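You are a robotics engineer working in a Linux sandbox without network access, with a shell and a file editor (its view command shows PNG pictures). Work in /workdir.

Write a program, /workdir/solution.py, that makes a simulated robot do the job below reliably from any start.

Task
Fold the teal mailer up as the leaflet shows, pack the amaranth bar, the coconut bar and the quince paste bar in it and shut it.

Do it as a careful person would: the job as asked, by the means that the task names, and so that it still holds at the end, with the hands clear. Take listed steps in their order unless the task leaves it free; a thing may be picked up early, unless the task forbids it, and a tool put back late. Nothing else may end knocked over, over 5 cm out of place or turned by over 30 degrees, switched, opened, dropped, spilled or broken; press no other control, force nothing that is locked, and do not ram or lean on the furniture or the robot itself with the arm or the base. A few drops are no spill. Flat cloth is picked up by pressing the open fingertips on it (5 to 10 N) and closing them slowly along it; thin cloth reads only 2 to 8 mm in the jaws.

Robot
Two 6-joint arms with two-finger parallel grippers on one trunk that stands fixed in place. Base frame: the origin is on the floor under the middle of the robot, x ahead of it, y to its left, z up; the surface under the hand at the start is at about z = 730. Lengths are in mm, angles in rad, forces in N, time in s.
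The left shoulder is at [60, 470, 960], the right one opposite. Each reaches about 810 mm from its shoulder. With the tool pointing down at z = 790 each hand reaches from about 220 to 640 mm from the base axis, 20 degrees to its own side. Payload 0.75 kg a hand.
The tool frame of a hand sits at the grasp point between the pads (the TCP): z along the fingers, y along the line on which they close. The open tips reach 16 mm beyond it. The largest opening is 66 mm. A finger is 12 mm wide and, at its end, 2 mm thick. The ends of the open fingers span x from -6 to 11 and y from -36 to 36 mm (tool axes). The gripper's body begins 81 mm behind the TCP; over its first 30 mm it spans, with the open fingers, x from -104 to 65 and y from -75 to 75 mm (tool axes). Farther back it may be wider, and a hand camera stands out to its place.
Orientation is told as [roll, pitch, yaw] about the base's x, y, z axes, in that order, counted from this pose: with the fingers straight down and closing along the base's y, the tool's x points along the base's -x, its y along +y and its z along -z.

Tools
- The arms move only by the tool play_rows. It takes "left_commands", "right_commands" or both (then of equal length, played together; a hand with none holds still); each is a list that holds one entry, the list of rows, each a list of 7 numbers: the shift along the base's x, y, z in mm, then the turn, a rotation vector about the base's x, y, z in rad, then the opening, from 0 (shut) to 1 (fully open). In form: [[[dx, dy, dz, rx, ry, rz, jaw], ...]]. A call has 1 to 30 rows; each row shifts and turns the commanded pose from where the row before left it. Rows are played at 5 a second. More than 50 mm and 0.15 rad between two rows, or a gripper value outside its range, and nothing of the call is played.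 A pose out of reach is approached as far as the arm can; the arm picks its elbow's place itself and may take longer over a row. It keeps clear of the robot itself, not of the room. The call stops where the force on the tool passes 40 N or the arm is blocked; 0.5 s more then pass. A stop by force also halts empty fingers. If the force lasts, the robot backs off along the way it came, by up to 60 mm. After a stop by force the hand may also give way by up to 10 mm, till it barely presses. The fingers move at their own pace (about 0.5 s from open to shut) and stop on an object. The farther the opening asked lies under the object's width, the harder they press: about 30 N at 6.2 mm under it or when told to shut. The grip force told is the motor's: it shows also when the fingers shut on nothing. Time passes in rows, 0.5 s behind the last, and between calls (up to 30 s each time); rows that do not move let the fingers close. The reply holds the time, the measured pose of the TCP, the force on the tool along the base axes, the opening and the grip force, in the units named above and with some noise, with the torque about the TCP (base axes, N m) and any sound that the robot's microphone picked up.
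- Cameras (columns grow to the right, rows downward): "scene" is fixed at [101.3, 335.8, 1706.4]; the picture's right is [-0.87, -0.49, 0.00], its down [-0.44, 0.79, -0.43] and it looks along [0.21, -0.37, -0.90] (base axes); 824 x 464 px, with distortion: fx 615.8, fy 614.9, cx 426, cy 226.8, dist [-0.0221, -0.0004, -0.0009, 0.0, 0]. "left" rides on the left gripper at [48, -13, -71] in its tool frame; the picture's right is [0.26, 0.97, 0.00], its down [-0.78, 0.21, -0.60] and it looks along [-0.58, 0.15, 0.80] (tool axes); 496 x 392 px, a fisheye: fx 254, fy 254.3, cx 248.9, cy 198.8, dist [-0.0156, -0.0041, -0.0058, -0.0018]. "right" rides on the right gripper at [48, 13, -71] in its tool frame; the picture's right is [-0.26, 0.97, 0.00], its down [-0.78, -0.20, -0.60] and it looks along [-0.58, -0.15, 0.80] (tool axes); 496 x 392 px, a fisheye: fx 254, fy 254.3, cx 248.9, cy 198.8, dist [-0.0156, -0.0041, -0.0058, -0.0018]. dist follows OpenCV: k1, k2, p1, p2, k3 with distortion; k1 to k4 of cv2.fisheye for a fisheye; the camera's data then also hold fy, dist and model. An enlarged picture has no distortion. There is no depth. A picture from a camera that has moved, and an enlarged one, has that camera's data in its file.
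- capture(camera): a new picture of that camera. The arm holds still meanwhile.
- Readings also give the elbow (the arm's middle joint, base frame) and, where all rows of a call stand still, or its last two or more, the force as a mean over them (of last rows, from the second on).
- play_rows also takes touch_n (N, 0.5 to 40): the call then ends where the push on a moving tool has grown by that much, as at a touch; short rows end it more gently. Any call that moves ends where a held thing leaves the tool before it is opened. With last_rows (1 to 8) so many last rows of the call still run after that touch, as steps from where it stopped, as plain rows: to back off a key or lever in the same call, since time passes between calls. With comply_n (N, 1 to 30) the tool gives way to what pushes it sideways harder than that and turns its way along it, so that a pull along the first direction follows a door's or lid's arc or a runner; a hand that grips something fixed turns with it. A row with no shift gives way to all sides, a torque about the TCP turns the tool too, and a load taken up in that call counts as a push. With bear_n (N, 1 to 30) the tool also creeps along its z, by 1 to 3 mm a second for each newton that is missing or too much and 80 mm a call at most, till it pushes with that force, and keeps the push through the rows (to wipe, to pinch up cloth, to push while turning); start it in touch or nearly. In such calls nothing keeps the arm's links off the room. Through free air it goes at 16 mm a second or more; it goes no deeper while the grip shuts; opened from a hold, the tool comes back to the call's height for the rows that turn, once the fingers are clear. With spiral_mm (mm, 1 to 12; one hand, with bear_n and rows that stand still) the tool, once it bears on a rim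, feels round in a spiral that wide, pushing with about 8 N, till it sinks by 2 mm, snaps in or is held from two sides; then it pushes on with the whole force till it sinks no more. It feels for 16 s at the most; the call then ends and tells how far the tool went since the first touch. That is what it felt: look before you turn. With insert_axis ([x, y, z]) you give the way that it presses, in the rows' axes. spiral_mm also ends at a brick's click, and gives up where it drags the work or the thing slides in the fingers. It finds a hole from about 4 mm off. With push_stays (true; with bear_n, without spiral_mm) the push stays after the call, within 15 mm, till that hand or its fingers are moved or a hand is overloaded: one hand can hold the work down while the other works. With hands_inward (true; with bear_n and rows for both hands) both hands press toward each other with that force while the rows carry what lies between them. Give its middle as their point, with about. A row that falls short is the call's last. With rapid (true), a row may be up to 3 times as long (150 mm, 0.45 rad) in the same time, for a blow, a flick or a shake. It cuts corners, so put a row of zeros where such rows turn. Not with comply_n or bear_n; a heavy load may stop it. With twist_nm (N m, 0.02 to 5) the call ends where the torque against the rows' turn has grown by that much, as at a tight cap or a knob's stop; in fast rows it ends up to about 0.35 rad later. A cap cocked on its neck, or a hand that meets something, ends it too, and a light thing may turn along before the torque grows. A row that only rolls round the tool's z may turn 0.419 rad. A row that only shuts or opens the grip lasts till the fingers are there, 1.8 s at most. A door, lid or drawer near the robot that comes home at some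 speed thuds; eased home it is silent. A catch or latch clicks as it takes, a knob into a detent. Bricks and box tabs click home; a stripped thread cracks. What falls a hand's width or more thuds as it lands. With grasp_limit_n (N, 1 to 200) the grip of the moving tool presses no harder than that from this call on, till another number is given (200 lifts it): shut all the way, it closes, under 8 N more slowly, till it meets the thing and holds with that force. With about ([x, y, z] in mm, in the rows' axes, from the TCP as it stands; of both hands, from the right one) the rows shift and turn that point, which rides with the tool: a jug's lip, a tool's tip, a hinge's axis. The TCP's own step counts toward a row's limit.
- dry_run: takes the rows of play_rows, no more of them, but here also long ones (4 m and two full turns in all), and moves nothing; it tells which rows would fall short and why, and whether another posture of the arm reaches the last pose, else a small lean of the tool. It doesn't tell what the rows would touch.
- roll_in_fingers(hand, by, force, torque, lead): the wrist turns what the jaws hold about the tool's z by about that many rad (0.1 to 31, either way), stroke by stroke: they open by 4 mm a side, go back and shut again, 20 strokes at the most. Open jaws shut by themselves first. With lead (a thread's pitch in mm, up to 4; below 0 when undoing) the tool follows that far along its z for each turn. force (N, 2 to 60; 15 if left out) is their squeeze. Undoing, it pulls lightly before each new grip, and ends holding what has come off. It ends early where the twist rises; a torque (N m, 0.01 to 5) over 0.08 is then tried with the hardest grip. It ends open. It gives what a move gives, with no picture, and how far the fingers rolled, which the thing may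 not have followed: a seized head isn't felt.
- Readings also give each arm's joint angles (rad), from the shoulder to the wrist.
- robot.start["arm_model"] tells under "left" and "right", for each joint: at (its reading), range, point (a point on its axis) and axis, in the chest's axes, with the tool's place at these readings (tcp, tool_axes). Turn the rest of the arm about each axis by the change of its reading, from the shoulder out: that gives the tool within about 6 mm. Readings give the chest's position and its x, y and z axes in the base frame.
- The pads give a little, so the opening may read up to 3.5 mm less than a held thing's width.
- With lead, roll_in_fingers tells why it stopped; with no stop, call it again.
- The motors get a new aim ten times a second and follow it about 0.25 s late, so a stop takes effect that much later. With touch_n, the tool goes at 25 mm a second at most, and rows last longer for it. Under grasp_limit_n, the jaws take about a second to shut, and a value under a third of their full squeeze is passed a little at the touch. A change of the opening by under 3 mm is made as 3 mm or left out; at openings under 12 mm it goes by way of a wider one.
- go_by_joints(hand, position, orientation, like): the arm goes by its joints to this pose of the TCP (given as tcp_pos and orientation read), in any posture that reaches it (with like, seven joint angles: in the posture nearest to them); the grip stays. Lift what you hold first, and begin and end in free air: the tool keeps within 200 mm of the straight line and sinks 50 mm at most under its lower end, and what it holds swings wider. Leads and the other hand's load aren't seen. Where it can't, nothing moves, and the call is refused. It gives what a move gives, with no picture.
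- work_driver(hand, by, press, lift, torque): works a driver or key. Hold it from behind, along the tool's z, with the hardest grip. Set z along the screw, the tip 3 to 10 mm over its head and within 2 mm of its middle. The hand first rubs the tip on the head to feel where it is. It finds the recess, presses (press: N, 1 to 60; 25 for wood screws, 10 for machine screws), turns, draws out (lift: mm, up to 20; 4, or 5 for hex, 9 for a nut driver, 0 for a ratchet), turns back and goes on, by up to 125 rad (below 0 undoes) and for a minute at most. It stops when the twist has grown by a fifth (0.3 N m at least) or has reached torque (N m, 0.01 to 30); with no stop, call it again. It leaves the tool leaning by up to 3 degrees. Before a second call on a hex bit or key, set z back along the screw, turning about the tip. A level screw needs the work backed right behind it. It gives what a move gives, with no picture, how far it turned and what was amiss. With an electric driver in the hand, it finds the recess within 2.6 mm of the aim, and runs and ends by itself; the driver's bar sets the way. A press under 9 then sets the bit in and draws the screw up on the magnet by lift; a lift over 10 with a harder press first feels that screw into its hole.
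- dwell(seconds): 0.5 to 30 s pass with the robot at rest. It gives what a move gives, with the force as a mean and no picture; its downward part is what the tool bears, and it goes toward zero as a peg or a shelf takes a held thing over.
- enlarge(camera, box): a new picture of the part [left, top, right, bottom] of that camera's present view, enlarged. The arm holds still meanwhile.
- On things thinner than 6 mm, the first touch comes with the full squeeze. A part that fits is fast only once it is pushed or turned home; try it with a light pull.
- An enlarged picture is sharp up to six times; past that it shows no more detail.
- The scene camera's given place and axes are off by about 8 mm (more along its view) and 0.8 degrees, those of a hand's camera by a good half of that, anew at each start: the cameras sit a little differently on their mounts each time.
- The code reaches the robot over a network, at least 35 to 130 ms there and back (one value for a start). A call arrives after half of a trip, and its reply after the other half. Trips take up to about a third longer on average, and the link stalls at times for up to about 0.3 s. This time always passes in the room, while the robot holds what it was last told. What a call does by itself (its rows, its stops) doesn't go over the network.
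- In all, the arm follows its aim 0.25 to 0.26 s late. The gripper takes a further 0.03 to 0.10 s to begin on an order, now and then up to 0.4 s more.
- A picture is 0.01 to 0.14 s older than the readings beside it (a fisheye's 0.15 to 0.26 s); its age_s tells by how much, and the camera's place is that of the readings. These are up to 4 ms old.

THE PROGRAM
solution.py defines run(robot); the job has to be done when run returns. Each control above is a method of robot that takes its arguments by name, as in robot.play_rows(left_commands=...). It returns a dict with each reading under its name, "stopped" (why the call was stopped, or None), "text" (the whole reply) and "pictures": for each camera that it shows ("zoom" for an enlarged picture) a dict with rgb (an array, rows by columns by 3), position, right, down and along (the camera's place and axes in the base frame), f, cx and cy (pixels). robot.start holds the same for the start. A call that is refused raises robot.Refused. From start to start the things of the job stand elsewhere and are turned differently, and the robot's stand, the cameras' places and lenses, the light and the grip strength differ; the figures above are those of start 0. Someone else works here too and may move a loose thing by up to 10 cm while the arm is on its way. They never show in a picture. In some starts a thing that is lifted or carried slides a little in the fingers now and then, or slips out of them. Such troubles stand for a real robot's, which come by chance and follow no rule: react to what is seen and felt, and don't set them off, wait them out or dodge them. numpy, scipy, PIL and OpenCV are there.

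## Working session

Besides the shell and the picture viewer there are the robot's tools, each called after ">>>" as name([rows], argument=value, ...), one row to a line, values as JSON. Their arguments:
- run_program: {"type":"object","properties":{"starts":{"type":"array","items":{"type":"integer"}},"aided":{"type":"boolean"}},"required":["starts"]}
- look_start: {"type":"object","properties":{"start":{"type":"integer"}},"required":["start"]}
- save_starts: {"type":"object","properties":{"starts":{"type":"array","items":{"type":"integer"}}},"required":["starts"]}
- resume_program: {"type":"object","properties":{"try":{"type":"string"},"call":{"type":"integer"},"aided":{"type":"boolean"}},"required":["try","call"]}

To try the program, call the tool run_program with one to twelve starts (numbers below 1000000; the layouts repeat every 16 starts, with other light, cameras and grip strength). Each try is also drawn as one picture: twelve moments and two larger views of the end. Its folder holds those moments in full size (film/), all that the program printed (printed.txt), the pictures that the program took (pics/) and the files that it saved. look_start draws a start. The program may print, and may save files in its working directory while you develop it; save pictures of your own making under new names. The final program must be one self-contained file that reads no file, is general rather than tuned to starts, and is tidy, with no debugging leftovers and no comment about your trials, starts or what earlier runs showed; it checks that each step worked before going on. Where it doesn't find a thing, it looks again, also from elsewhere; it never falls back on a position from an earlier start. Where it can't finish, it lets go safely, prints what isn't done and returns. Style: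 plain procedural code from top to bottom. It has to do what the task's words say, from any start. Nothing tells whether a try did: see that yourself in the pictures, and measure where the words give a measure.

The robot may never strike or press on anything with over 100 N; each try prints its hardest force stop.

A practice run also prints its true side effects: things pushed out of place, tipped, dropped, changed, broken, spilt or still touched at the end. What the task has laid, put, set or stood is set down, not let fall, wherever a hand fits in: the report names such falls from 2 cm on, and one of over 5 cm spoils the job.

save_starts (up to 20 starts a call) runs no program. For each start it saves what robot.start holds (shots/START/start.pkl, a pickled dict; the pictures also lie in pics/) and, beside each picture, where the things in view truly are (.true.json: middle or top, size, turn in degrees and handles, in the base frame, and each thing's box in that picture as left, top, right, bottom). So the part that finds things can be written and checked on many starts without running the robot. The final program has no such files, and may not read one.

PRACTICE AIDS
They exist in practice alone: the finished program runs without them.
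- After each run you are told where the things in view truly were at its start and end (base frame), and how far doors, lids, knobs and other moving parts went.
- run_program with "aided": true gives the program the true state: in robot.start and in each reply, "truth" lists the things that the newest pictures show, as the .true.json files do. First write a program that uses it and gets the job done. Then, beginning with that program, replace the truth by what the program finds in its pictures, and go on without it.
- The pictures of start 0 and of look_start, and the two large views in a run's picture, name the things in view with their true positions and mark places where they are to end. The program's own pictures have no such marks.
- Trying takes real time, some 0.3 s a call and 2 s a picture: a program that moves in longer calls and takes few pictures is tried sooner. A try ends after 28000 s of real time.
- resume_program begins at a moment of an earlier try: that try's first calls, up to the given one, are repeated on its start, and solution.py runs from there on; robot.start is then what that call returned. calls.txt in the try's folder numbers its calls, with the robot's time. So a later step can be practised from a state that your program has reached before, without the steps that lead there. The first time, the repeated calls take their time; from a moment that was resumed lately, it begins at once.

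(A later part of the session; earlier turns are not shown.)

```bash
cd /workdir; ls; ls src dev; wc -l src/*.py dev/*.py; cat src/a_geom.py src/b_arm.py
```

```text
__pycache__
dev
geo.py
pics
runs
shots
show.py
solution.py
src
start0
dev:
base.py
cal_all.pkl
dry.py
e1.py
e10.py
e2.py
e3.py
e4.py
e5.py
e6.py
e7.py
e8.py
e9.py
exp.py
exp1.txt
f1.py
f10.py
f11.py
f2.py
f3.py
f4.py
f5.py
f6.py
f7.py
f8.py
f9.py
hand.py
harness.py
kin.py
lay.py
lg.sh
lib.py
lib2.py
mk.sh
model.py
mont.py
mot.py
mot2.py
opt.py
p1.py
p2.py
p3.py
p4.py
p5.py
p6.py
p7.py
p8.py
p9.py
pl.py
pl2.py
rect.png
rect.py
rect2.py
t1.py
t10.py
t11.py
t2.py
t3.py
t4.py
t5.py
t6.py
t7.py
t8.py
t9.py
u1.py
u2.py
u3.py
u4.py

src:
a_geom.py
b_arm.py
c_see.py
d_track.py
e_drag.py
f_fold.py
   160 src/a_geom.py
   236 src/b_arm.py
   191 src/c_see.py
   190 src/d_track.py
    81 src/e_drag.py
    64 src/f_fold.py
    66 dev/base.py
    41 dev/dry.py
    15 dev/e1.py
    19 dev/e10.py
    14 dev/e2.py
    21 dev/e3.py
    10 dev/e4.py
    18 dev/e5.py
    15 dev/e6.py
    17 dev/e7.py
    24 dev/e8.py
    20 dev/e9.py
    42 dev/exp.py
     2 dev/f1.py
    67 dev/f10.py
    61 dev/f11.py
    34 dev/f2.py
    33 dev/f3.py
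    38 dev/f4.py
    31 dev/f5.py
    45 dev/f6.py
    32 dev/f7.py
    19 dev/f8.py
    32 dev/f9.py
    37 dev/hand.py
    59 dev/harness.py
    28 dev/kin.py
    13 dev/lay.py
     4 dev/lib.py
    15 dev/lib2.py
    77 dev/model.py
    13 dev/mont.py
   134 dev/mot.py
    47 dev/mot2.py
     7 dev/opt.py
    15 dev/p1.py
    23 dev/p2.py
    10 dev/p3.py
    16 dev/p4.py
    19 dev/p5.py
    13 dev/p6.py
    16 dev/p7.py
    13 dev/p8.py
    10 dev/p9.py
    63 dev/pl.py
    49 dev/pl2.py
    21 dev/rect.py
    21 dev/rect2.py
    14 dev/t1.py
    14 dev/t10.py
    17 dev/t11.py
    17 dev/t2.py
    56 dev/t3.py
    14 dev/t4.py
    22 dev/t5.py
     5 dev/t6.py
    11 dev/t7.py
    29 dev/t8.py
    10 dev/t9.py
     9 dev/u1.py
    21 dev/u2.py
     6 dev/u3.py
    31 dev/u4.py
  2637 total
import time
from types import SimpleNamespace

import cv2
import numpy as np
from scipy.optimize import least_squares
from scipy.spatial.transform import Rotation

LEFT, RIGHT = 'left', 'right'
SIDE = {LEFT: 1, RIGHT: -1}
OTHER = {LEFT: RIGHT, RIGHT: LEFT}
UP = np.array([0., 0., 1.])

world = SimpleNamespace()                       # robot, newest reply, scene camera
box = SimpleNamespace()                         # the mailer's place and crease angles
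arms = {hand: SimpleNamespace() for hand in SIDE}


class GiveUp(Exception):
    """A step can't be finished."""


# ---------------------------------------------------------------- geometry

def unit(v):
    return np.asarray(v, float) / np.linalg.norm(v)


def turn_by(vector):
    return cv2.Rodrigues(np.asarray(vector, float))[0]


def turn_of(matrix):
    return Rotation.from_matrix(matrix).as_rotvec()


def about_y(angle):
    c, s = np.cos(angle), np.sin(angle)
    return np.array([[c, 0, s], [0, 1, 0], [-s, 0, c]])


def about_z(angle):
    c, s = np.cos(angle), np.sin(angle)
    return np.array([[c, -s, 0], [s, c, 0], [0, 0, 1]])


def heading(matrix):
    return np.arctan2(matrix[1, 0], matrix[0, 0])


def inside(polygon, points):
    a, b = polygon[None], np.roll(polygon, -1, 0)[None]
    x, y = points[:, :1], points[:, 1:2]
    cut = a[..., 0] + (b[..., 0] - a[..., 0]) * (y - a[..., 1]) / (b[..., 1] - a[..., 1] + 1e-9)
    return (((a[..., 1] > y) != (b[..., 1] > y)) & (x < cut)).sum(1) % 2 == 1


# ---------------------------------------------------------------- the mailer
# The mailer's frame lies in the middle of its floor: x to the right wall, y to the lid, z up.

HALF_CARD = 1.5


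def mailer_panels():
    """Each panel's parent, a point on its crease, the crease's direction and its flat outline."""
    def mirrored(half):
        return half + [(-x, y) for x, y in half[::-1]]

    table = {
        'floor': (None, (0, 0), (0, 0), mirrored([(83.3, -51.5), (83.3, 51.5)])),
        'front': ('floor', (0, -51.5), (-1, 0), mirrored(
            [(1, -99.2), (6, -100.8), (9.4, -104.4), (11.2, -110.1), (80.3, -110.1), (80.3, -51.5)])),
        'back': ('floor', (0, 51.5), (1, 0), mirrored([(80.3, 51.5), (80.3, 110.6)])),
        'lid': ('back', (0, 110.6), (1, 0), mirrored([(72.6, 110.6), (72.6, 210)])),
        'tuck': ('lid', (0, 210), (1, 0), mirrored(
            [(67.5, 210), (67.5, 241.4), (65.9, 249.3), (61, 256.6), (54.2, 261.2), (45.7, 262.9)]))}
    for hand, side in SIDE.items():
        for name, parent, crease, outline in (
                ('outer', 'floor', 83.3,
                 [(83.3, -51.6), (89, -53), (142.4, -53), (142.4, 53), (89, 53), (83.3, 51.6)]),
                ('top', hand + ' outer', 142.4, [(142.4, -48.7), (149.2, -48.4), (149.2, 48.4), (142.4, 48.7)]),
                ('inner', hand + ' top', 149.2, [(149.2, -48.4), (205.6, -45.5), (205.6, 45.5), (149.2, 48.4)]),
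                ('front ear', 'front', 79.9,
                 [(79.9, -108), (101.8, -106.8), (127, -92.4), (127, -59), (122.8, -54.7), (79.9, -54.7)]),
                ('back ear', 'back', 79.9,
                 [(79.9, 54.7), (122.8, 54.7), (127, 59), (127, 92.4), (101.8, 106.8), (79.9, 108)]),
                ('wing', 'lid', 72.1,
                 [(72.1, 113.4), (80, 114.4), (85.8, 116.7), (96.6, 123.6), (105.8, 132.6), (114, 143),
                  (121.9, 155.6), (121.9, 186), (72.1, 204.2)])):
            table[f'{hand} {name}'] = (parent, (-side * crease, 0), (0, side),
                                       [(-side * x, y) for x, y in outline][::-side])
    return {name: SimpleNamespace(parent=parent, pivot=np.array([*pivot, 0.]), axis=np.array([*axis, 0.]),
                                  outline=np.array(outline, float))
            for name, (parent, pivot, axis, outline) in table.items()}


PANELS = mailer_panels()


def panel_frames(angles):
    """Turn and shift that bring each panel from the flat blank to its folded place."""
    frames = {None: (np.eye(3), np.zeros(3))}
    for name, panel in PANELS.items():
        fold = turn_by(panel.axis * np.radians(angles.get(name, 0)))
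        turn, shift = frames[panel.parent]
        frames[name] = (turn @ fold, turn @ (panel.pivot - fold @ panel.pivot) + shift)
    del frames[None]
    return frames


def cut_edges():
    """Points along the blank's outline: their panel's number, place and outward direction."""
    found = []
    for number, panel in enumerate(PANELS.values()):
        for a, b in zip(panel.outline, np.roll(panel.outline, -1, 0)):
            count = int(np.linalg.norm(b - a) / 4.5)
            along = unit(b - a)
            found += [(number, *(a + (b - a) * (i + .5) / count), 0, along[1], -along[0], 0) for i in range(count)]
    found = np.array(found)
    free = ~np.any([inside(panel.outline, found[:, 1:3] + .8 * found[:, 4:6]) for panel in PANELS.values()], 0)
    return found[free, 0].astype(int), found[free, 1:4], found[free, 4:7]


EDGE_PANEL, EDGE_POINT, EDGE_OUT = cut_edges()


def at(x, y, z):
    """A point of the mailer's frame in the base frame."""
    return box.centre + box.turn @ [x, y, z]


def in_box(point):
    return (point - box.centre) @ box.turn


def on_panel(name, point, angles=None):
    """Where a point of the flat blank is now, or would be with some crease angles changed."""
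    turn, shift = panel_frames({**box.angles, **(angles or {})})[name]
    return at(*(turn @ np.asarray(point, float) + shift))


def tilt(lean, toward):
    side = np.radians(toward)
    return turn_by(np.radians(lean) * np.array([-np.sin(side), np.cos(side), 0]))


def leaning(lean, toward, spin):
    """Fingers down, the camera on the side `spin`, the wrist leant to the side `toward` (degrees)."""
    return tilt(lean, toward) @ about_z(np.radians(spin)) @ np.diag([1., -1, -1])


def tool(hand, lean, toward, spin, second_lean=(0, 0)):
    """The same in the mailer's frame, and then leant to another side: told for the right hand, mirrored for the left."""
    turn = tilt(*second_lean) @ leaning(lean, toward, spin)
    return box.turn @ (turn if hand == RIGHT else np.diag([-1, 1, 1]) @ turn @ np.diag([1, -1, 1]))


def own(hand, x, y, z=0.):
    """A point told for the right hand's half of the mailer, in this hand's half."""
    return np.array([-SIDE[hand] * x, y, z], float)

# ---------------------------------------------------------------- the arms

DOWN = np.diag([-1., 1., -1.])                  # the tool's axes at orientation zero
TIP = np.array([3.5, 0, 17.3])                  # between the fingers' ends, in the tool frame
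OPENING = 66.
LINKS = np.array([(0, 0, 0), (60, 0, 300), (0, 0, 0), (0, 0, 300), (0, 0, 0), (0, 0, 200.)])
STIFFNESS = np.array([240, 265, 227, 60, 80, 20.])              # N m per rad
FRICTION = np.array([3.5, 17.3, 7.8, 4.6, 4.9, 5.8]) * 1e-3     # how far a moving joint trails for it
SHOULDER_STOP, ELBOW_STRAIGHT = 1.215, .3
ERROR_SPREAD = np.array([.02, .02, .02, .04, .04, .04, 4, 4, 3, 1.5, 1.5, 1.5])


def shoulder(hand):
    return np.array([60., 470 * SIDE[hand], 960])


def forward(hand, joints):
    place, turn = shoulder(hand), np.eye(3)
    for number, (angle, link) in enumerate(zip(joints, LINKS)):
        turn = turn @ (about_y(angle) if number in (1, 2, 4) else about_z(-SIDE[hand] * angle))
        place = place + turn @ link
    return place, turn


def inverse(hand, place, turn, near=None):
    """The joint angles for a pose of the TCP, or None out of reach."""
    side, upper, bend = SIDE[hand], np.hypot(60, 300), np.arctan2(60, 300)
    wrist = place - 200 * turn[:, 2] - shoulder(hand)
    span = np.linalg.norm(wrist)
    if span > upper + 299.5:
        return None
    swing = np.arctan2(wrist[1], wrist[0])
    lift = (np.arctan2(np.hypot(*wrist[:2]), wrist[2]) - bend
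            - np.arccos(np.clip((upper ** 2 + span ** 2 - 300 ** 2) / (2 * upper * span), -1, 1)))
    elbow = np.pi + bend - np.arccos(np.clip((upper ** 2 + 300 ** 2 - span ** 2) / (600 * upper), -1, 1))
    rest = (about_z(swing) @ about_y(lift + elbow)).T @ turn
    postures = [np.array([-side * swing, lift, elbow, -side * np.arctan2(g * rest[1, 2], g * rest[0, 2]),
                          g * np.arccos(np.clip(rest[2, 2], -1, 1)),
                          -side * np.arctan2(g * rest[2, 1], -g * rest[2, 0])]) for g in (1, -1)]
    return postures[0] if near is None else min(postures, key=lambda q: np.abs(q - near)[3:5].sum())


def read_pose(hand):
    reply = world.reply
    return (np.array(reply[hand + '_tcp_pos'], float),
            Rotation.from_euler('xyz', reply[hand + '_orientation']).as_matrix() @ DOWN)


def read_joints(hand):
    told = np.delete(np.array(world.reply[hand + '_joint angles'], float), 2)
    exact = inverse(hand, *read_pose(hand), told)
    return told if exact is None else exact


def tip_at(hand, joints, errors=None):
    """The fingertips' true pose at these readings, given the arm's measured errors."""
    errors = arms[hand].errors if errors is None else errors
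    place, turn = forward(hand, joints + errors[:6])
    return place + errors[6:9] + turn @ (errors[9:] + TIP), turn


def tip_pose(hand, joints=None):
    place, turn = tip_at(hand, read_joints(hand) if joints is None else joints)
    return place + arms[hand].offset, turn


def joints_for(hand, tip, turn, near=None):
    arm = arms[hand]
    joints = inverse(hand, tip - arm.offset - arm.errors[6:9] - turn @ (arm.errors[9:] + TIP), turn, near)
    if joints is None or joints[1] - arm.errors[1] > SHOULDER_STOP or joints[2] - arm.errors[2] < ELBOW_STRAIGHT:
        raise GiveUp(f'a place is out of the {hand} arm\'s reach')
    return joints - arm.errors[:6]


def giving(joints, work):
    """How far the soft joints give under the load whose work (N m) at a posture is `work`."""
    return np.array([work(joints + nudge) - work(joints) for nudge in 1e-5 * np.eye(6)]) / 1e-5 / STIFFNESS


def leads(hand, joints):
    """How far the command has to be ahead of each joint, when it rises and when it falls."""
    def weight(q):
        place, turn = forward(hand, q)
        return 3.01 * np.cos(q[1]) - .6 * np.sin(q[1]) + .00525 * place[2] - .606 * turn[2, 2] - .019 * turn[2, 0]

    sag = giving(joints, weight)
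    return sag + np.outer([1, -1], FRICTION + .22 * np.abs(sag)) + arms[hand].extra_leads


def trail(hand):
    """How far the commanded joints are ahead of the read ones."""
    joints = read_joints(hand)
    commanded = inverse(hand, *arms[hand].command, joints)
    return leads(hand, joints).mean(0) if commanded is None else commanded - joints


def anchor(hand):
    """Plan on from where the arm has really got to, without load."""
    arm = arms[hand]
    arm.joints = arm.aim = read_joints(hand)
    arm.travelled, arm.push = np.zeros(6), np.zeros(3)
    rising, falling = leads(hand, arm.joints)
    arm.slack = np.clip((trail(hand) - falling) / (rising - falling), 0, 1)


def row_to(hand, joints, jaw, push):
    """The rows to one posture: each joint's command is led by its friction, its sag and the push."""
    arm = arms[hand]
    aim = joints + (giving(joints, lambda q: tip_at(hand, q)[0] @ push / 1000) if push.any() else 0)
    change = aim - arm.aim
    moves = np.abs(change) > .0012
    arm.slack = np.where(moves, change > 0, arm.slack)
    arm.travelled = np.where(moves, change + arm.travelled * (change * arm.travelled > 0), arm.travelled)
    rising, falling = leads(hand, joints)
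    place, turn = forward(hand, aim + falling + arm.slack * (rising - falling))
    shift, twist = place - arm.command[0], turn_of(turn @ arm.command[1].T)
    count = int(max(np.linalg.norm(shift) / 48, np.linalg.norm(twist) / .145)) + 1
    arm.command, arm.aim = (place, turn), np.where(moves, aim, arm.aim)
    arm.joints, arm.jaw, arm.push = joints, jaw, push
    return [[*map(float, shift / count), *map(float, twist / count), float(jaw)]] * count


def rows_to(hand, tip=None, turn=None, jaw=None, push=None, step=10):
    """Rows straight from the planned pose to a new one; what isn't given is kept."""
    arm, rows = arms[hand], []
    (old_tip, old_turn), old_jaw, old_push = tip_pose(hand, arm.joints), arm.jaw, arm.push
    arm.turn = arm.turn if turn is None else turn
    shift = np.zeros(3) if tip is None else tip - old_tip
    twist = turn_of(arm.turn @ old_turn.T)
    opening = 0 if jaw is None else jaw - old_jaw
    load = np.zeros(3) if push is None else push - old_push
    count = int(max(np.linalg.norm(shift) / step, 130 * np.linalg.norm(twist) / step, np.linalg.norm(load) / 4.1)) + 1
    for part in np.arange(1, count + 1) / count:
        joints = joints_for(hand, old_tip + shift * part, turn_by(twist * part) @ old_turn, arm.joints)
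        rows += row_to(hand, joints, np.clip(old_jaw + opening * part, 0, 1), old_push + load * part)
    return rows


def command_outright(hand, joints):
    """Go to these joint angles; after it the commanded pose is known, whatever it was before."""
    arm = arms[hand]
    arm.command = forward(hand, joints)
    world.reply = world.robot.go_by_joints(
        hand=hand, position=arm.command[0].tolist(), like=np.insert(joints, 2, 0).tolist(),
        orientation=Rotation.from_matrix(arm.command[1] @ DOWN).as_euler('xyz').tolist())
    anchor(hand)


def resync(hand):
    """In free air, after a call that has changed the commanded pose by itself."""
    command_outright(hand, read_joints(hand) + leads(hand, read_joints(hand)).mean(0))


def play(rows, **options):
    """Play the rows of one hand or both. False if they were cut short."""
    length = max(map(len, rows.values()))
    rows = {hand: part + [[0.] * 6 + part[-1][6:]] * (length - len(part)) for hand, part in rows.items()}
    for first in range(0, length, 30):
        reply = world.reply = world.robot.play_rows(
            **{hand + '_commands': [part[first:first + 30]] for hand, part in rows.items()}, **options)
        if reply['stopped'] or 'out of reach' in reply['text']:
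            note('CUT', [l[:150] for l in reply['text'].split('\n') if 'reach' in l])
            for hand in rows:
                arms[hand].command = read_pose(hand)
                anchor(hand)
            return False
    return True


def move(hand, *tips, **how):
    return play({hand: [row for tip in tips or [None] for row in rows_to(hand, tip, **how)]})


def learn_leads(hand):
    """After a move through free air: how far each joint has trailed in the direction that it went."""
    arm, behind = arms[hand], trail(hand)
    LEADLOG.append((hand, arm.joints, arm.travelled, behind, leads(hand, arm.joints)))
    rising = arm.travelled > 0
    miss = np.clip(behind - np.where(rising, *leads(hand, arm.joints)), -.012, .012) * (np.abs(arm.travelled) > .015)
    arm.extra_leads = arm.extra_leads + miss * np.where([rising, ~rising], .5, .1)
    anchor(hand)


def place_tip(hand, tip, turn=None, jaw=None, tries=2, step=15):
    """Straight through free air, and once more if the tip isn't there."""
    for _ in range(tries):
        anchor(hand)
        move(hand, tip, turn=turn, jaw=jaw, step=step)
        learn_leads(hand)
        if np.linalg.norm(tip_pose(hand)[0] - tip) < 1:
            break


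def rows_by_joints(hand, tip, turn, jaw):
    arm = arms[hand]
    anchor(hand)
    start, goal = arm.joints, joints_for(hand, tip, turn)
    count = int(max(np.linalg.norm(tip - tip_pose(hand)[0]) / 40, np.abs(goal - start).max() / .13)) + 1
    arm.turn = turn
    return [row for i in range(count)
            for row in row_to(hand, start + (goal - start) * (i + 1) / count, arm.jaw if jaw is None else jaw, arm.push)]


def travel(hand, tip, turn, jaw=None):
    """A long way through free air, straight in the joints."""
    travel_both({hand: (tip, turn, jaw)})


def travel_both(goals):
    play({hand: rows_by_joints(hand, *goal) for hand, goal in goals.items()})
    for hand in goals:
        learn_leads(hand)


def touch_down(hand, point, force):
    """Lower the tip onto a level face at this point and press; the height at which it stands."""
    play({hand: rows_to(hand, point, step=6) + rows_to(hand, push=-force * UP)})
    return tip_pose(hand)[0][2]


def lift(hand, height, step=20):
    anchor(hand)
    move(hand, tip_pose(hand)[0] + height * UP, step=step)


def draw_back(hand, length, step=20):
    """Leave along the fingers' own line."""
    anchor(hand)
    tip, turn = tip_pose(hand)
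    move(hand, tip - length * turn[:, 2], step=step)


def wait(seconds):
    world.reply = world.robot.dwell(seconds=seconds)
```

```bash
cd /workdir; cat src/f_fold.py dev/harness.py dev/f11.py
```

```text
# ---------------------------------------------------------------- raising panels

def toe(turn, jaw):
    """From between the fingers' ends to the lowest corner of the lower finger."""
    corners = np.array([(x, y * (jaw * OPENING / 2 + .5), 0) for x in (-5, 5) for y in (-1, 1)]) @ turn.T
    weights = np.exp(2 * (corners[:, 2].min() - corners[:, 2]))
    return weights @ corners / weights.sum()


def hold(hand, spot, turn, force=14):
    """Press the shut fingertips on a flat part of the mailer."""
    point = at(*own(hand, *spot, HALF_CARD))
    travel(hand, point - 95 * turn[:, 2], turn, 0)
    place_tip(hand, point - 9 * turn[:, 2], tries=1)
    touch_down(hand, point - toe(turn, 0), force)
    sb(hand, 'hold')


def toe_to_edge(hand, edge, out, force):
    """Set the lower finger on the table outside an edge and slide it in till it pushes on the edge."""
    arm = arms[hand]
    reach, foot = toe(arm.turn, arm.jaw), np.array([*edge[:2], box.centre[2] - HALF_CARD])
    place_tip(hand, foot + 8 * out + 8 * UP - reach)
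    arm.offset = arm.offset + (foot[2] - reach[2] - touch_down(hand, foot + 8 * out - reach, 2.5)) * UP
    play({hand: rows_to(hand, push=-6 * UP) + rows_to(hand, foot - reach, push=-2.5 * out - 6 * UP, step=4)
          + rows_to(hand, push=-force * out - 6 * UP)})
    st(hand, 'pushing', pic=False)


def swing(hand, way, pushes, step=9):
    """Lead the lower finger's end through these points."""
    reach = toe(arms[hand].turn, arms[hand].jaw)
    return play({hand: [row for point, push in zip(way, pushes)
                        for row in rows_to(hand, point - reach, push=push, step=step)]})


def prise(hand, creases, panel, edge, top, force):
    """Push on a flat panel's edge and carry it up; once it has slipped off, it stays a little raised."""
    outward = np.cross(UP, PANELS[panel].axis)
    poses = [{crease: angle / len(creases) for crease in creases} for angle in np.linspace(0, top, 7)]
    way = [on_panel(panel, edge, angles) for angles in poses]
    frames = [box.turn @ panel_frames({**box.angles, **angles})[panel][0] for angles in poses]
    toe_to_edge(hand, way[0], frames[0] @ outward, force)
    swing(hand, way[1:], [frame @ (1.5 * UP - force * outward) for frame in frames[1:]], 20); world.robot.capture(camera=hand); st(hand, 'prising')
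    move(hand, way[-1] + frames[-1] @ (12 * outward - 12 * UP) - toe(arms[hand].turn, arms[hand].jaw), push=np.zeros(3), step=14)


def behind(hand, panel, edge, angles, depth):
    """Where the lower finger's end is when it lies `depth` behind a panel's edge, and the way it pushes."""
    frame = box.turn @ panel_frames({**box.angles, **angles})[panel][0]
    inward, normal = frame @ np.cross(PANELS[panel].axis, UP), frame[:, 2]
    along = arms[hand].turn[:, 2] - frame @ PANELS[panel].axis * (arms[hand].turn[:, 2] @ frame @ PANELS[panel].axis)
    point = on_panel(panel, edge, angles) + depth * (unit(along) if along @ normal < 0 else inward)
    return np.array([*point[:2], max(point[2], box.centre[2] + 1)]), normal


def touching(panel, point, angles, turn, gap=0, fingers=(-1, 1)):
    """Where a finger's end is, or both shut, when it lies against a panel's outside and ends over this point."""
    edges = np.array([(x, side * y, -up) for up in range(0, 64, 3) for side in fingers
                      for x in (-5 - .339 * up, 5 + .209 * up) for y in (.088 * up, 1 + .408 * up)])
    edges = edges @ turn.T @ box.turn @ panel_frames({**box.angles, **angles})[panel][0] + point
    over = edges[inside(PANELS[panel].outline, edges), 2]
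    return on_panel(panel, point - (over.max(initial=0) + HALF_CARD + gap) * UP, angles)

# ---- dev harness
import builtins, pickle, traceback, copy
np.set_printoptions(precision=1, suppress=True, linewidth=220)
_log = open('log.txt', 'w'); TRUTH = {}; REC = []; LEADLOG = []
def note(*a): builtins.print(*a, file=_log, flush=True)
SHORT = {'back wall': 'back', 'front wall': 'front', 'lid': 'lid', 'tuck flap': 'tuck'}
for _h in SIDE:
    for _c, _d in (('outer wall', 'outer'), ('wall top', 'top'), ('inner wall', 'inner'), ('front ear', 'front ear'), ('back ear', 'back ear'), ('lid wing', 'wing')): SHORT[_h + ' ' + _c] = _h + ' ' + _d
def true_angles(): return {SHORT[k[12:]]: t['now'] for k, t in TRUTH.items() if 'now' in t and k[12:] in SHORT}
class Spy:
    def __init__(s, r, n=0):
        s.r, s.n, s.start, s.Refused = r, n, r.start, r.Refused; s.keep(r.start)
    def keep(s, r):
        for t in r.get('truth') or []: TRUTH[t['name']] = t
    def __getattr__(s, k):
        def f(**kw):
            s.n += 1; r = getattr(s.r, k)(**kw); s.keep(r)
            if k in ('capture', 'enlarge'):
                cam = kw['camera']
                try: pose = world.scene_camera if cam == 'scene' else hand_camera(cam)
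                except Exception: pose = None
                REC.append(dict(n=s.n, kind=k, cam=cam, pose=pose, box=copy.deepcopy(vars(box)), truth=copy.deepcopy(TRUTH), fresh=[t['name'] for t in r.get('truth') or []], tips={h: tip_pose(h) for h in SIDE}, jaws={h: arms[h].jaw for h in SIDE}))
            else:
                for l in r['text'].split('\n'):
                    if not l.startswith(('left', 'right', 'chest', 'clock', 'stops so')) and l.strip(): note('  TEXT', s.n, l[:200])
            return r
        return f
def short(a): return ' '.join(f"{''.join(w[0] for w in k.split()[:-1]).upper()}{k.split()[-1]}={v:.0f}" for k, v in a.items() if abs(v) > 1.5)
def tell(tag=''):
    m = TRUTH.get('teal mailer')
    note(f'[{world.robot.n} t={world.reply["clock"]:.0f}]', tag, '| est', box.centre[:2], round(np.degrees(heading(box.turn)), 1), short(box.angles), *(('| true', m['centre'][:2], m['yaw'], m['tilt'], short(true_angles())) if m else ()))
def snap(tag='', use=True):
    pic = mailer_zoom(40)
    if use and TRUTH: box.angles = true_angles()
    n = watch(picture=pic); tell(f'{tag} ({n})')
def sb(hand, tag=''):
    note('  ', tag, hand[0], 'tip', in_box(tip_pose(hand)[0]), 'plan', in_box(tip_pose(hand, arms[hand].joints)[0]), 'F', np.array(world.reply[hand + '_ft_force']) @ box.turn, 'w', world.reply[hand + '_width'])
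def checkpoint(name):
    w = {k: v for k, v in vars(world).items() if k not in ('robot', 'reply')}
    pickle.dump(dict(world=w, box=vars(box), arms={h: vars(a) for h, a in arms.items()}, n=world.robot.n, truth=TRUTH), open(name + '.pkl', 'wb')); note('CHECKPOINT', name, 'after call', world.robot.n, 'clock', world.reply['clock'])
def resume(robot, path):
    d = pickle.load(open('/workdir/runs/' + path + '.pkl', 'rb')); TRUTH.update(d['truth'])
    vars(world).update(d['world']); vars(box).update(d['box'])
    for h in arms: vars(arms[h]).update(d['arms'][h])
    world.robot, world.reply = robot, robot.start; robot.n = d['n']
def run(robot):
    try: body(Spy(robot))
    except Exception: note(traceback.format_exc())
    finally: pickle.dump(REC, open('rec.pkl', 'wb')); pickle.dump(LEADLOG, open('lead.pkl', 'wb'))

import os
START = int(os.getcwd().split('start')[-1].split('_')[0])
def st(hand, tag, use=False, pic=True):
    (snap(tag, use=use) if pic else note('  ', tag)); p = in_box(tip_pose(hand)[0] + toe(arms[hand].turn, arms[hand].jaw)); note('      toe', p, 'tip', in_box(tip_pose(hand)[0]), 'plan', in_box(tip_pose(hand, arms[hand].joints)[0]), 'F', np.array(world.reply[hand + '_ft_force']) @ box.turn, 'w', world.reply[hand + '_width'])

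def guard():
    m = TRUTH['teal mailer']; d = np.linalg.norm(np.array(m['centre'][:2]) - world.__dict__.setdefault('home', np.array(m['centre'][:2])))
    if d > 12 or abs(m['yaw'] + 90) > 6: raise GiveUp('box moved')

def fold_ear(hand, end, seconds=15):
    name, turn = f'{hand} {end} ear', tool(hand, 45, -27, -54) if end == 'back' else tool(hand, 43, -10, -50)
    def place(e, gap=0):
        return touching(name, own(hand, 118, (51.5 + np.interp(e, [30, 110], [12, 34])) * (1 if end == 'back' else -1)), {name: e}, turn, gap)
    first = box.angles.get(name, 0)
    travel(hand, place(first, 8) - 70 * turn[:, 2], turn, 0); look(hand)
    place_tip(hand, place(first, 8), tries=1)
    move(hand, *[place(e) for e in np.linspace(first, 70, 4)], step=9); 
    move(hand, *[place(e) for e in np.linspace(90, 155, 4)], step=9)
    wait(seconds)
    move(hand, *[place(e, 3) for e in (130, 105, 80)], step=12); draw_back(hand, 70); st(hand, name + ' off', True); guard()

def sweep(hand, crease, panel, spot, turn, top, back_to):
    first = box.angles.get(crease, 0)
    def place(e, gap=0): return touching(panel, spot, {crease: e}, turn, gap)
    travel(hand, place(first, 8) - 60 * turn[:, 2], turn, 0); look(hand)
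    place_tip(hand, place(first, 8), tries=1)
    move(hand, *[place(e) for e in np.linspace(first, top, 4)], step=9)
    move(hand, place(back_to, 3), step=12); draw_back(hand, 60); st(hand, crease + ' off', True); guard()
def rolled(hand, outer, roll):
    top = min(roll / 2 + max(0, roll - 20) / 2, 92)
    return {hand + ' outer': outer, hand + ' top': top, hand + ' inner': roll - top}
def side(hand):
    inner, y = hand + ' inner', -20
    turn = tool(hand, 14, 0, 90, (10, -90)); edge = own(hand, 205.6, y, -1.5); out = box.turn @ own(hand, 1, 0)
    travel(hand, at(*own(hand, 200, y, 70)), turn, .6); look(hand)
    prise(hand, [hand + ' top', inner], inner, edge, 72, 13); world.robot.capture(camera=hand); st(hand, 'prised', True); guard()
    a0 = box.angles[hand + ' outer']; r0 = box.angles[hand + ' top'] + box.angles[inner]
    if r0 < 3: raise GiveUp('flat')
    move(hand, behind(hand, inner, edge, {}, 15)[0] + 14 * out - toe(turn, .6), step=14)
    for part in ([(a, r0 + min(20, a - a0)) for a in np.linspace(a0, 45, 5)], [(60, 32), (75, 34), (90, 35)], [(90, 45), (90, 58)]):
        W = [behind(hand, inner, edge, rolled(hand, *p), 15) for p in part]
        swing(hand, [w[0] for w in W], [1.5 * w[1] for w in W], 12); world.robot.capture(camera=hand); st(hand, 'up'); guard()
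    wait(5)
    W = [behind(hand, inner, edge + (0, 0, -3), rolled(hand, *p), 12) for p in ((90, 45), (70, 35), (48, 30))]
    swing(hand, [w[0] for w in W], [0 * UP] * 3, 16); lift(hand, 40); world.robot.capture(camera=hand); st(hand, 'up off', True); guard()
    checkpoint('c8')

def roll(hand):
    inner, y, s = hand + ' inner', -18, SIDE[hand]
    spot = own(hand, 191, y); o0 = box.angles[hand + ' outer']; r0 = box.angles[hand + ' top'] + box.angles[inner]
    def pose(outer, r, gap=0, jaw=.88):
        turn = tool(hand, np.interp(r, [50, 95, 135, 165], [14, 8, 6, 0]), 0, 90, (10, -90))
        end = touching(inner, spot, rolled(hand, outer, r), turn, gap, (s,))
        if r > 95: jaw = (np.interp(r, [95, 170], [92, 86]) - abs(in_box(end)[0])) / OPENING
        return end - s * turn[:, 1] * jaw * OPENING / 2, turn, jaw
    if o0 < 25: raise GiveUp('low')
    tip, turn, jaw = pose(o0, r0, 12)
    travel(hand, tip + 45 * UP + 12 * box.turn @ own(hand, 1, 0), turn, jaw); look(hand)
    place_tip(hand, *pose(o0, r0, 12), tries=1); st(hand, 'roll ready')
    for part in ([((o0 + 90) / 2, r0 + 5), (90, r0 + 10), (90, 65), (90, 90)], [(90, 105), (90, 120), (90, 135)], [(90, 150), (90, 165)]):
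        play({hand: [row for p in part for row in rows_to(hand, *pose(*p), step=7)]}, grasp_limit_n=20); world.robot.capture(camera=hand); st(hand, 'roll'); guard()
    play({hand: rows_to(hand, at(*own(hand, 80, y, 20)), jaw=.1, step=4) + rows_to(hand, jaw=0) * 5}); world.robot.capture(camera=hand); st(hand, 'pinched')
    checkpoint('c9')
    play({hand: rows_to(hand, jaw=.45) * 4}); lift(hand, 70); world.robot.capture(camera=hand); st(hand, 'let go', True)
def body(robot):
    resume(robot, '036_start15/c7b')
    move(RIGHT, push=-23 * UP)
    side(LEFT)
    roll(LEFT)
```

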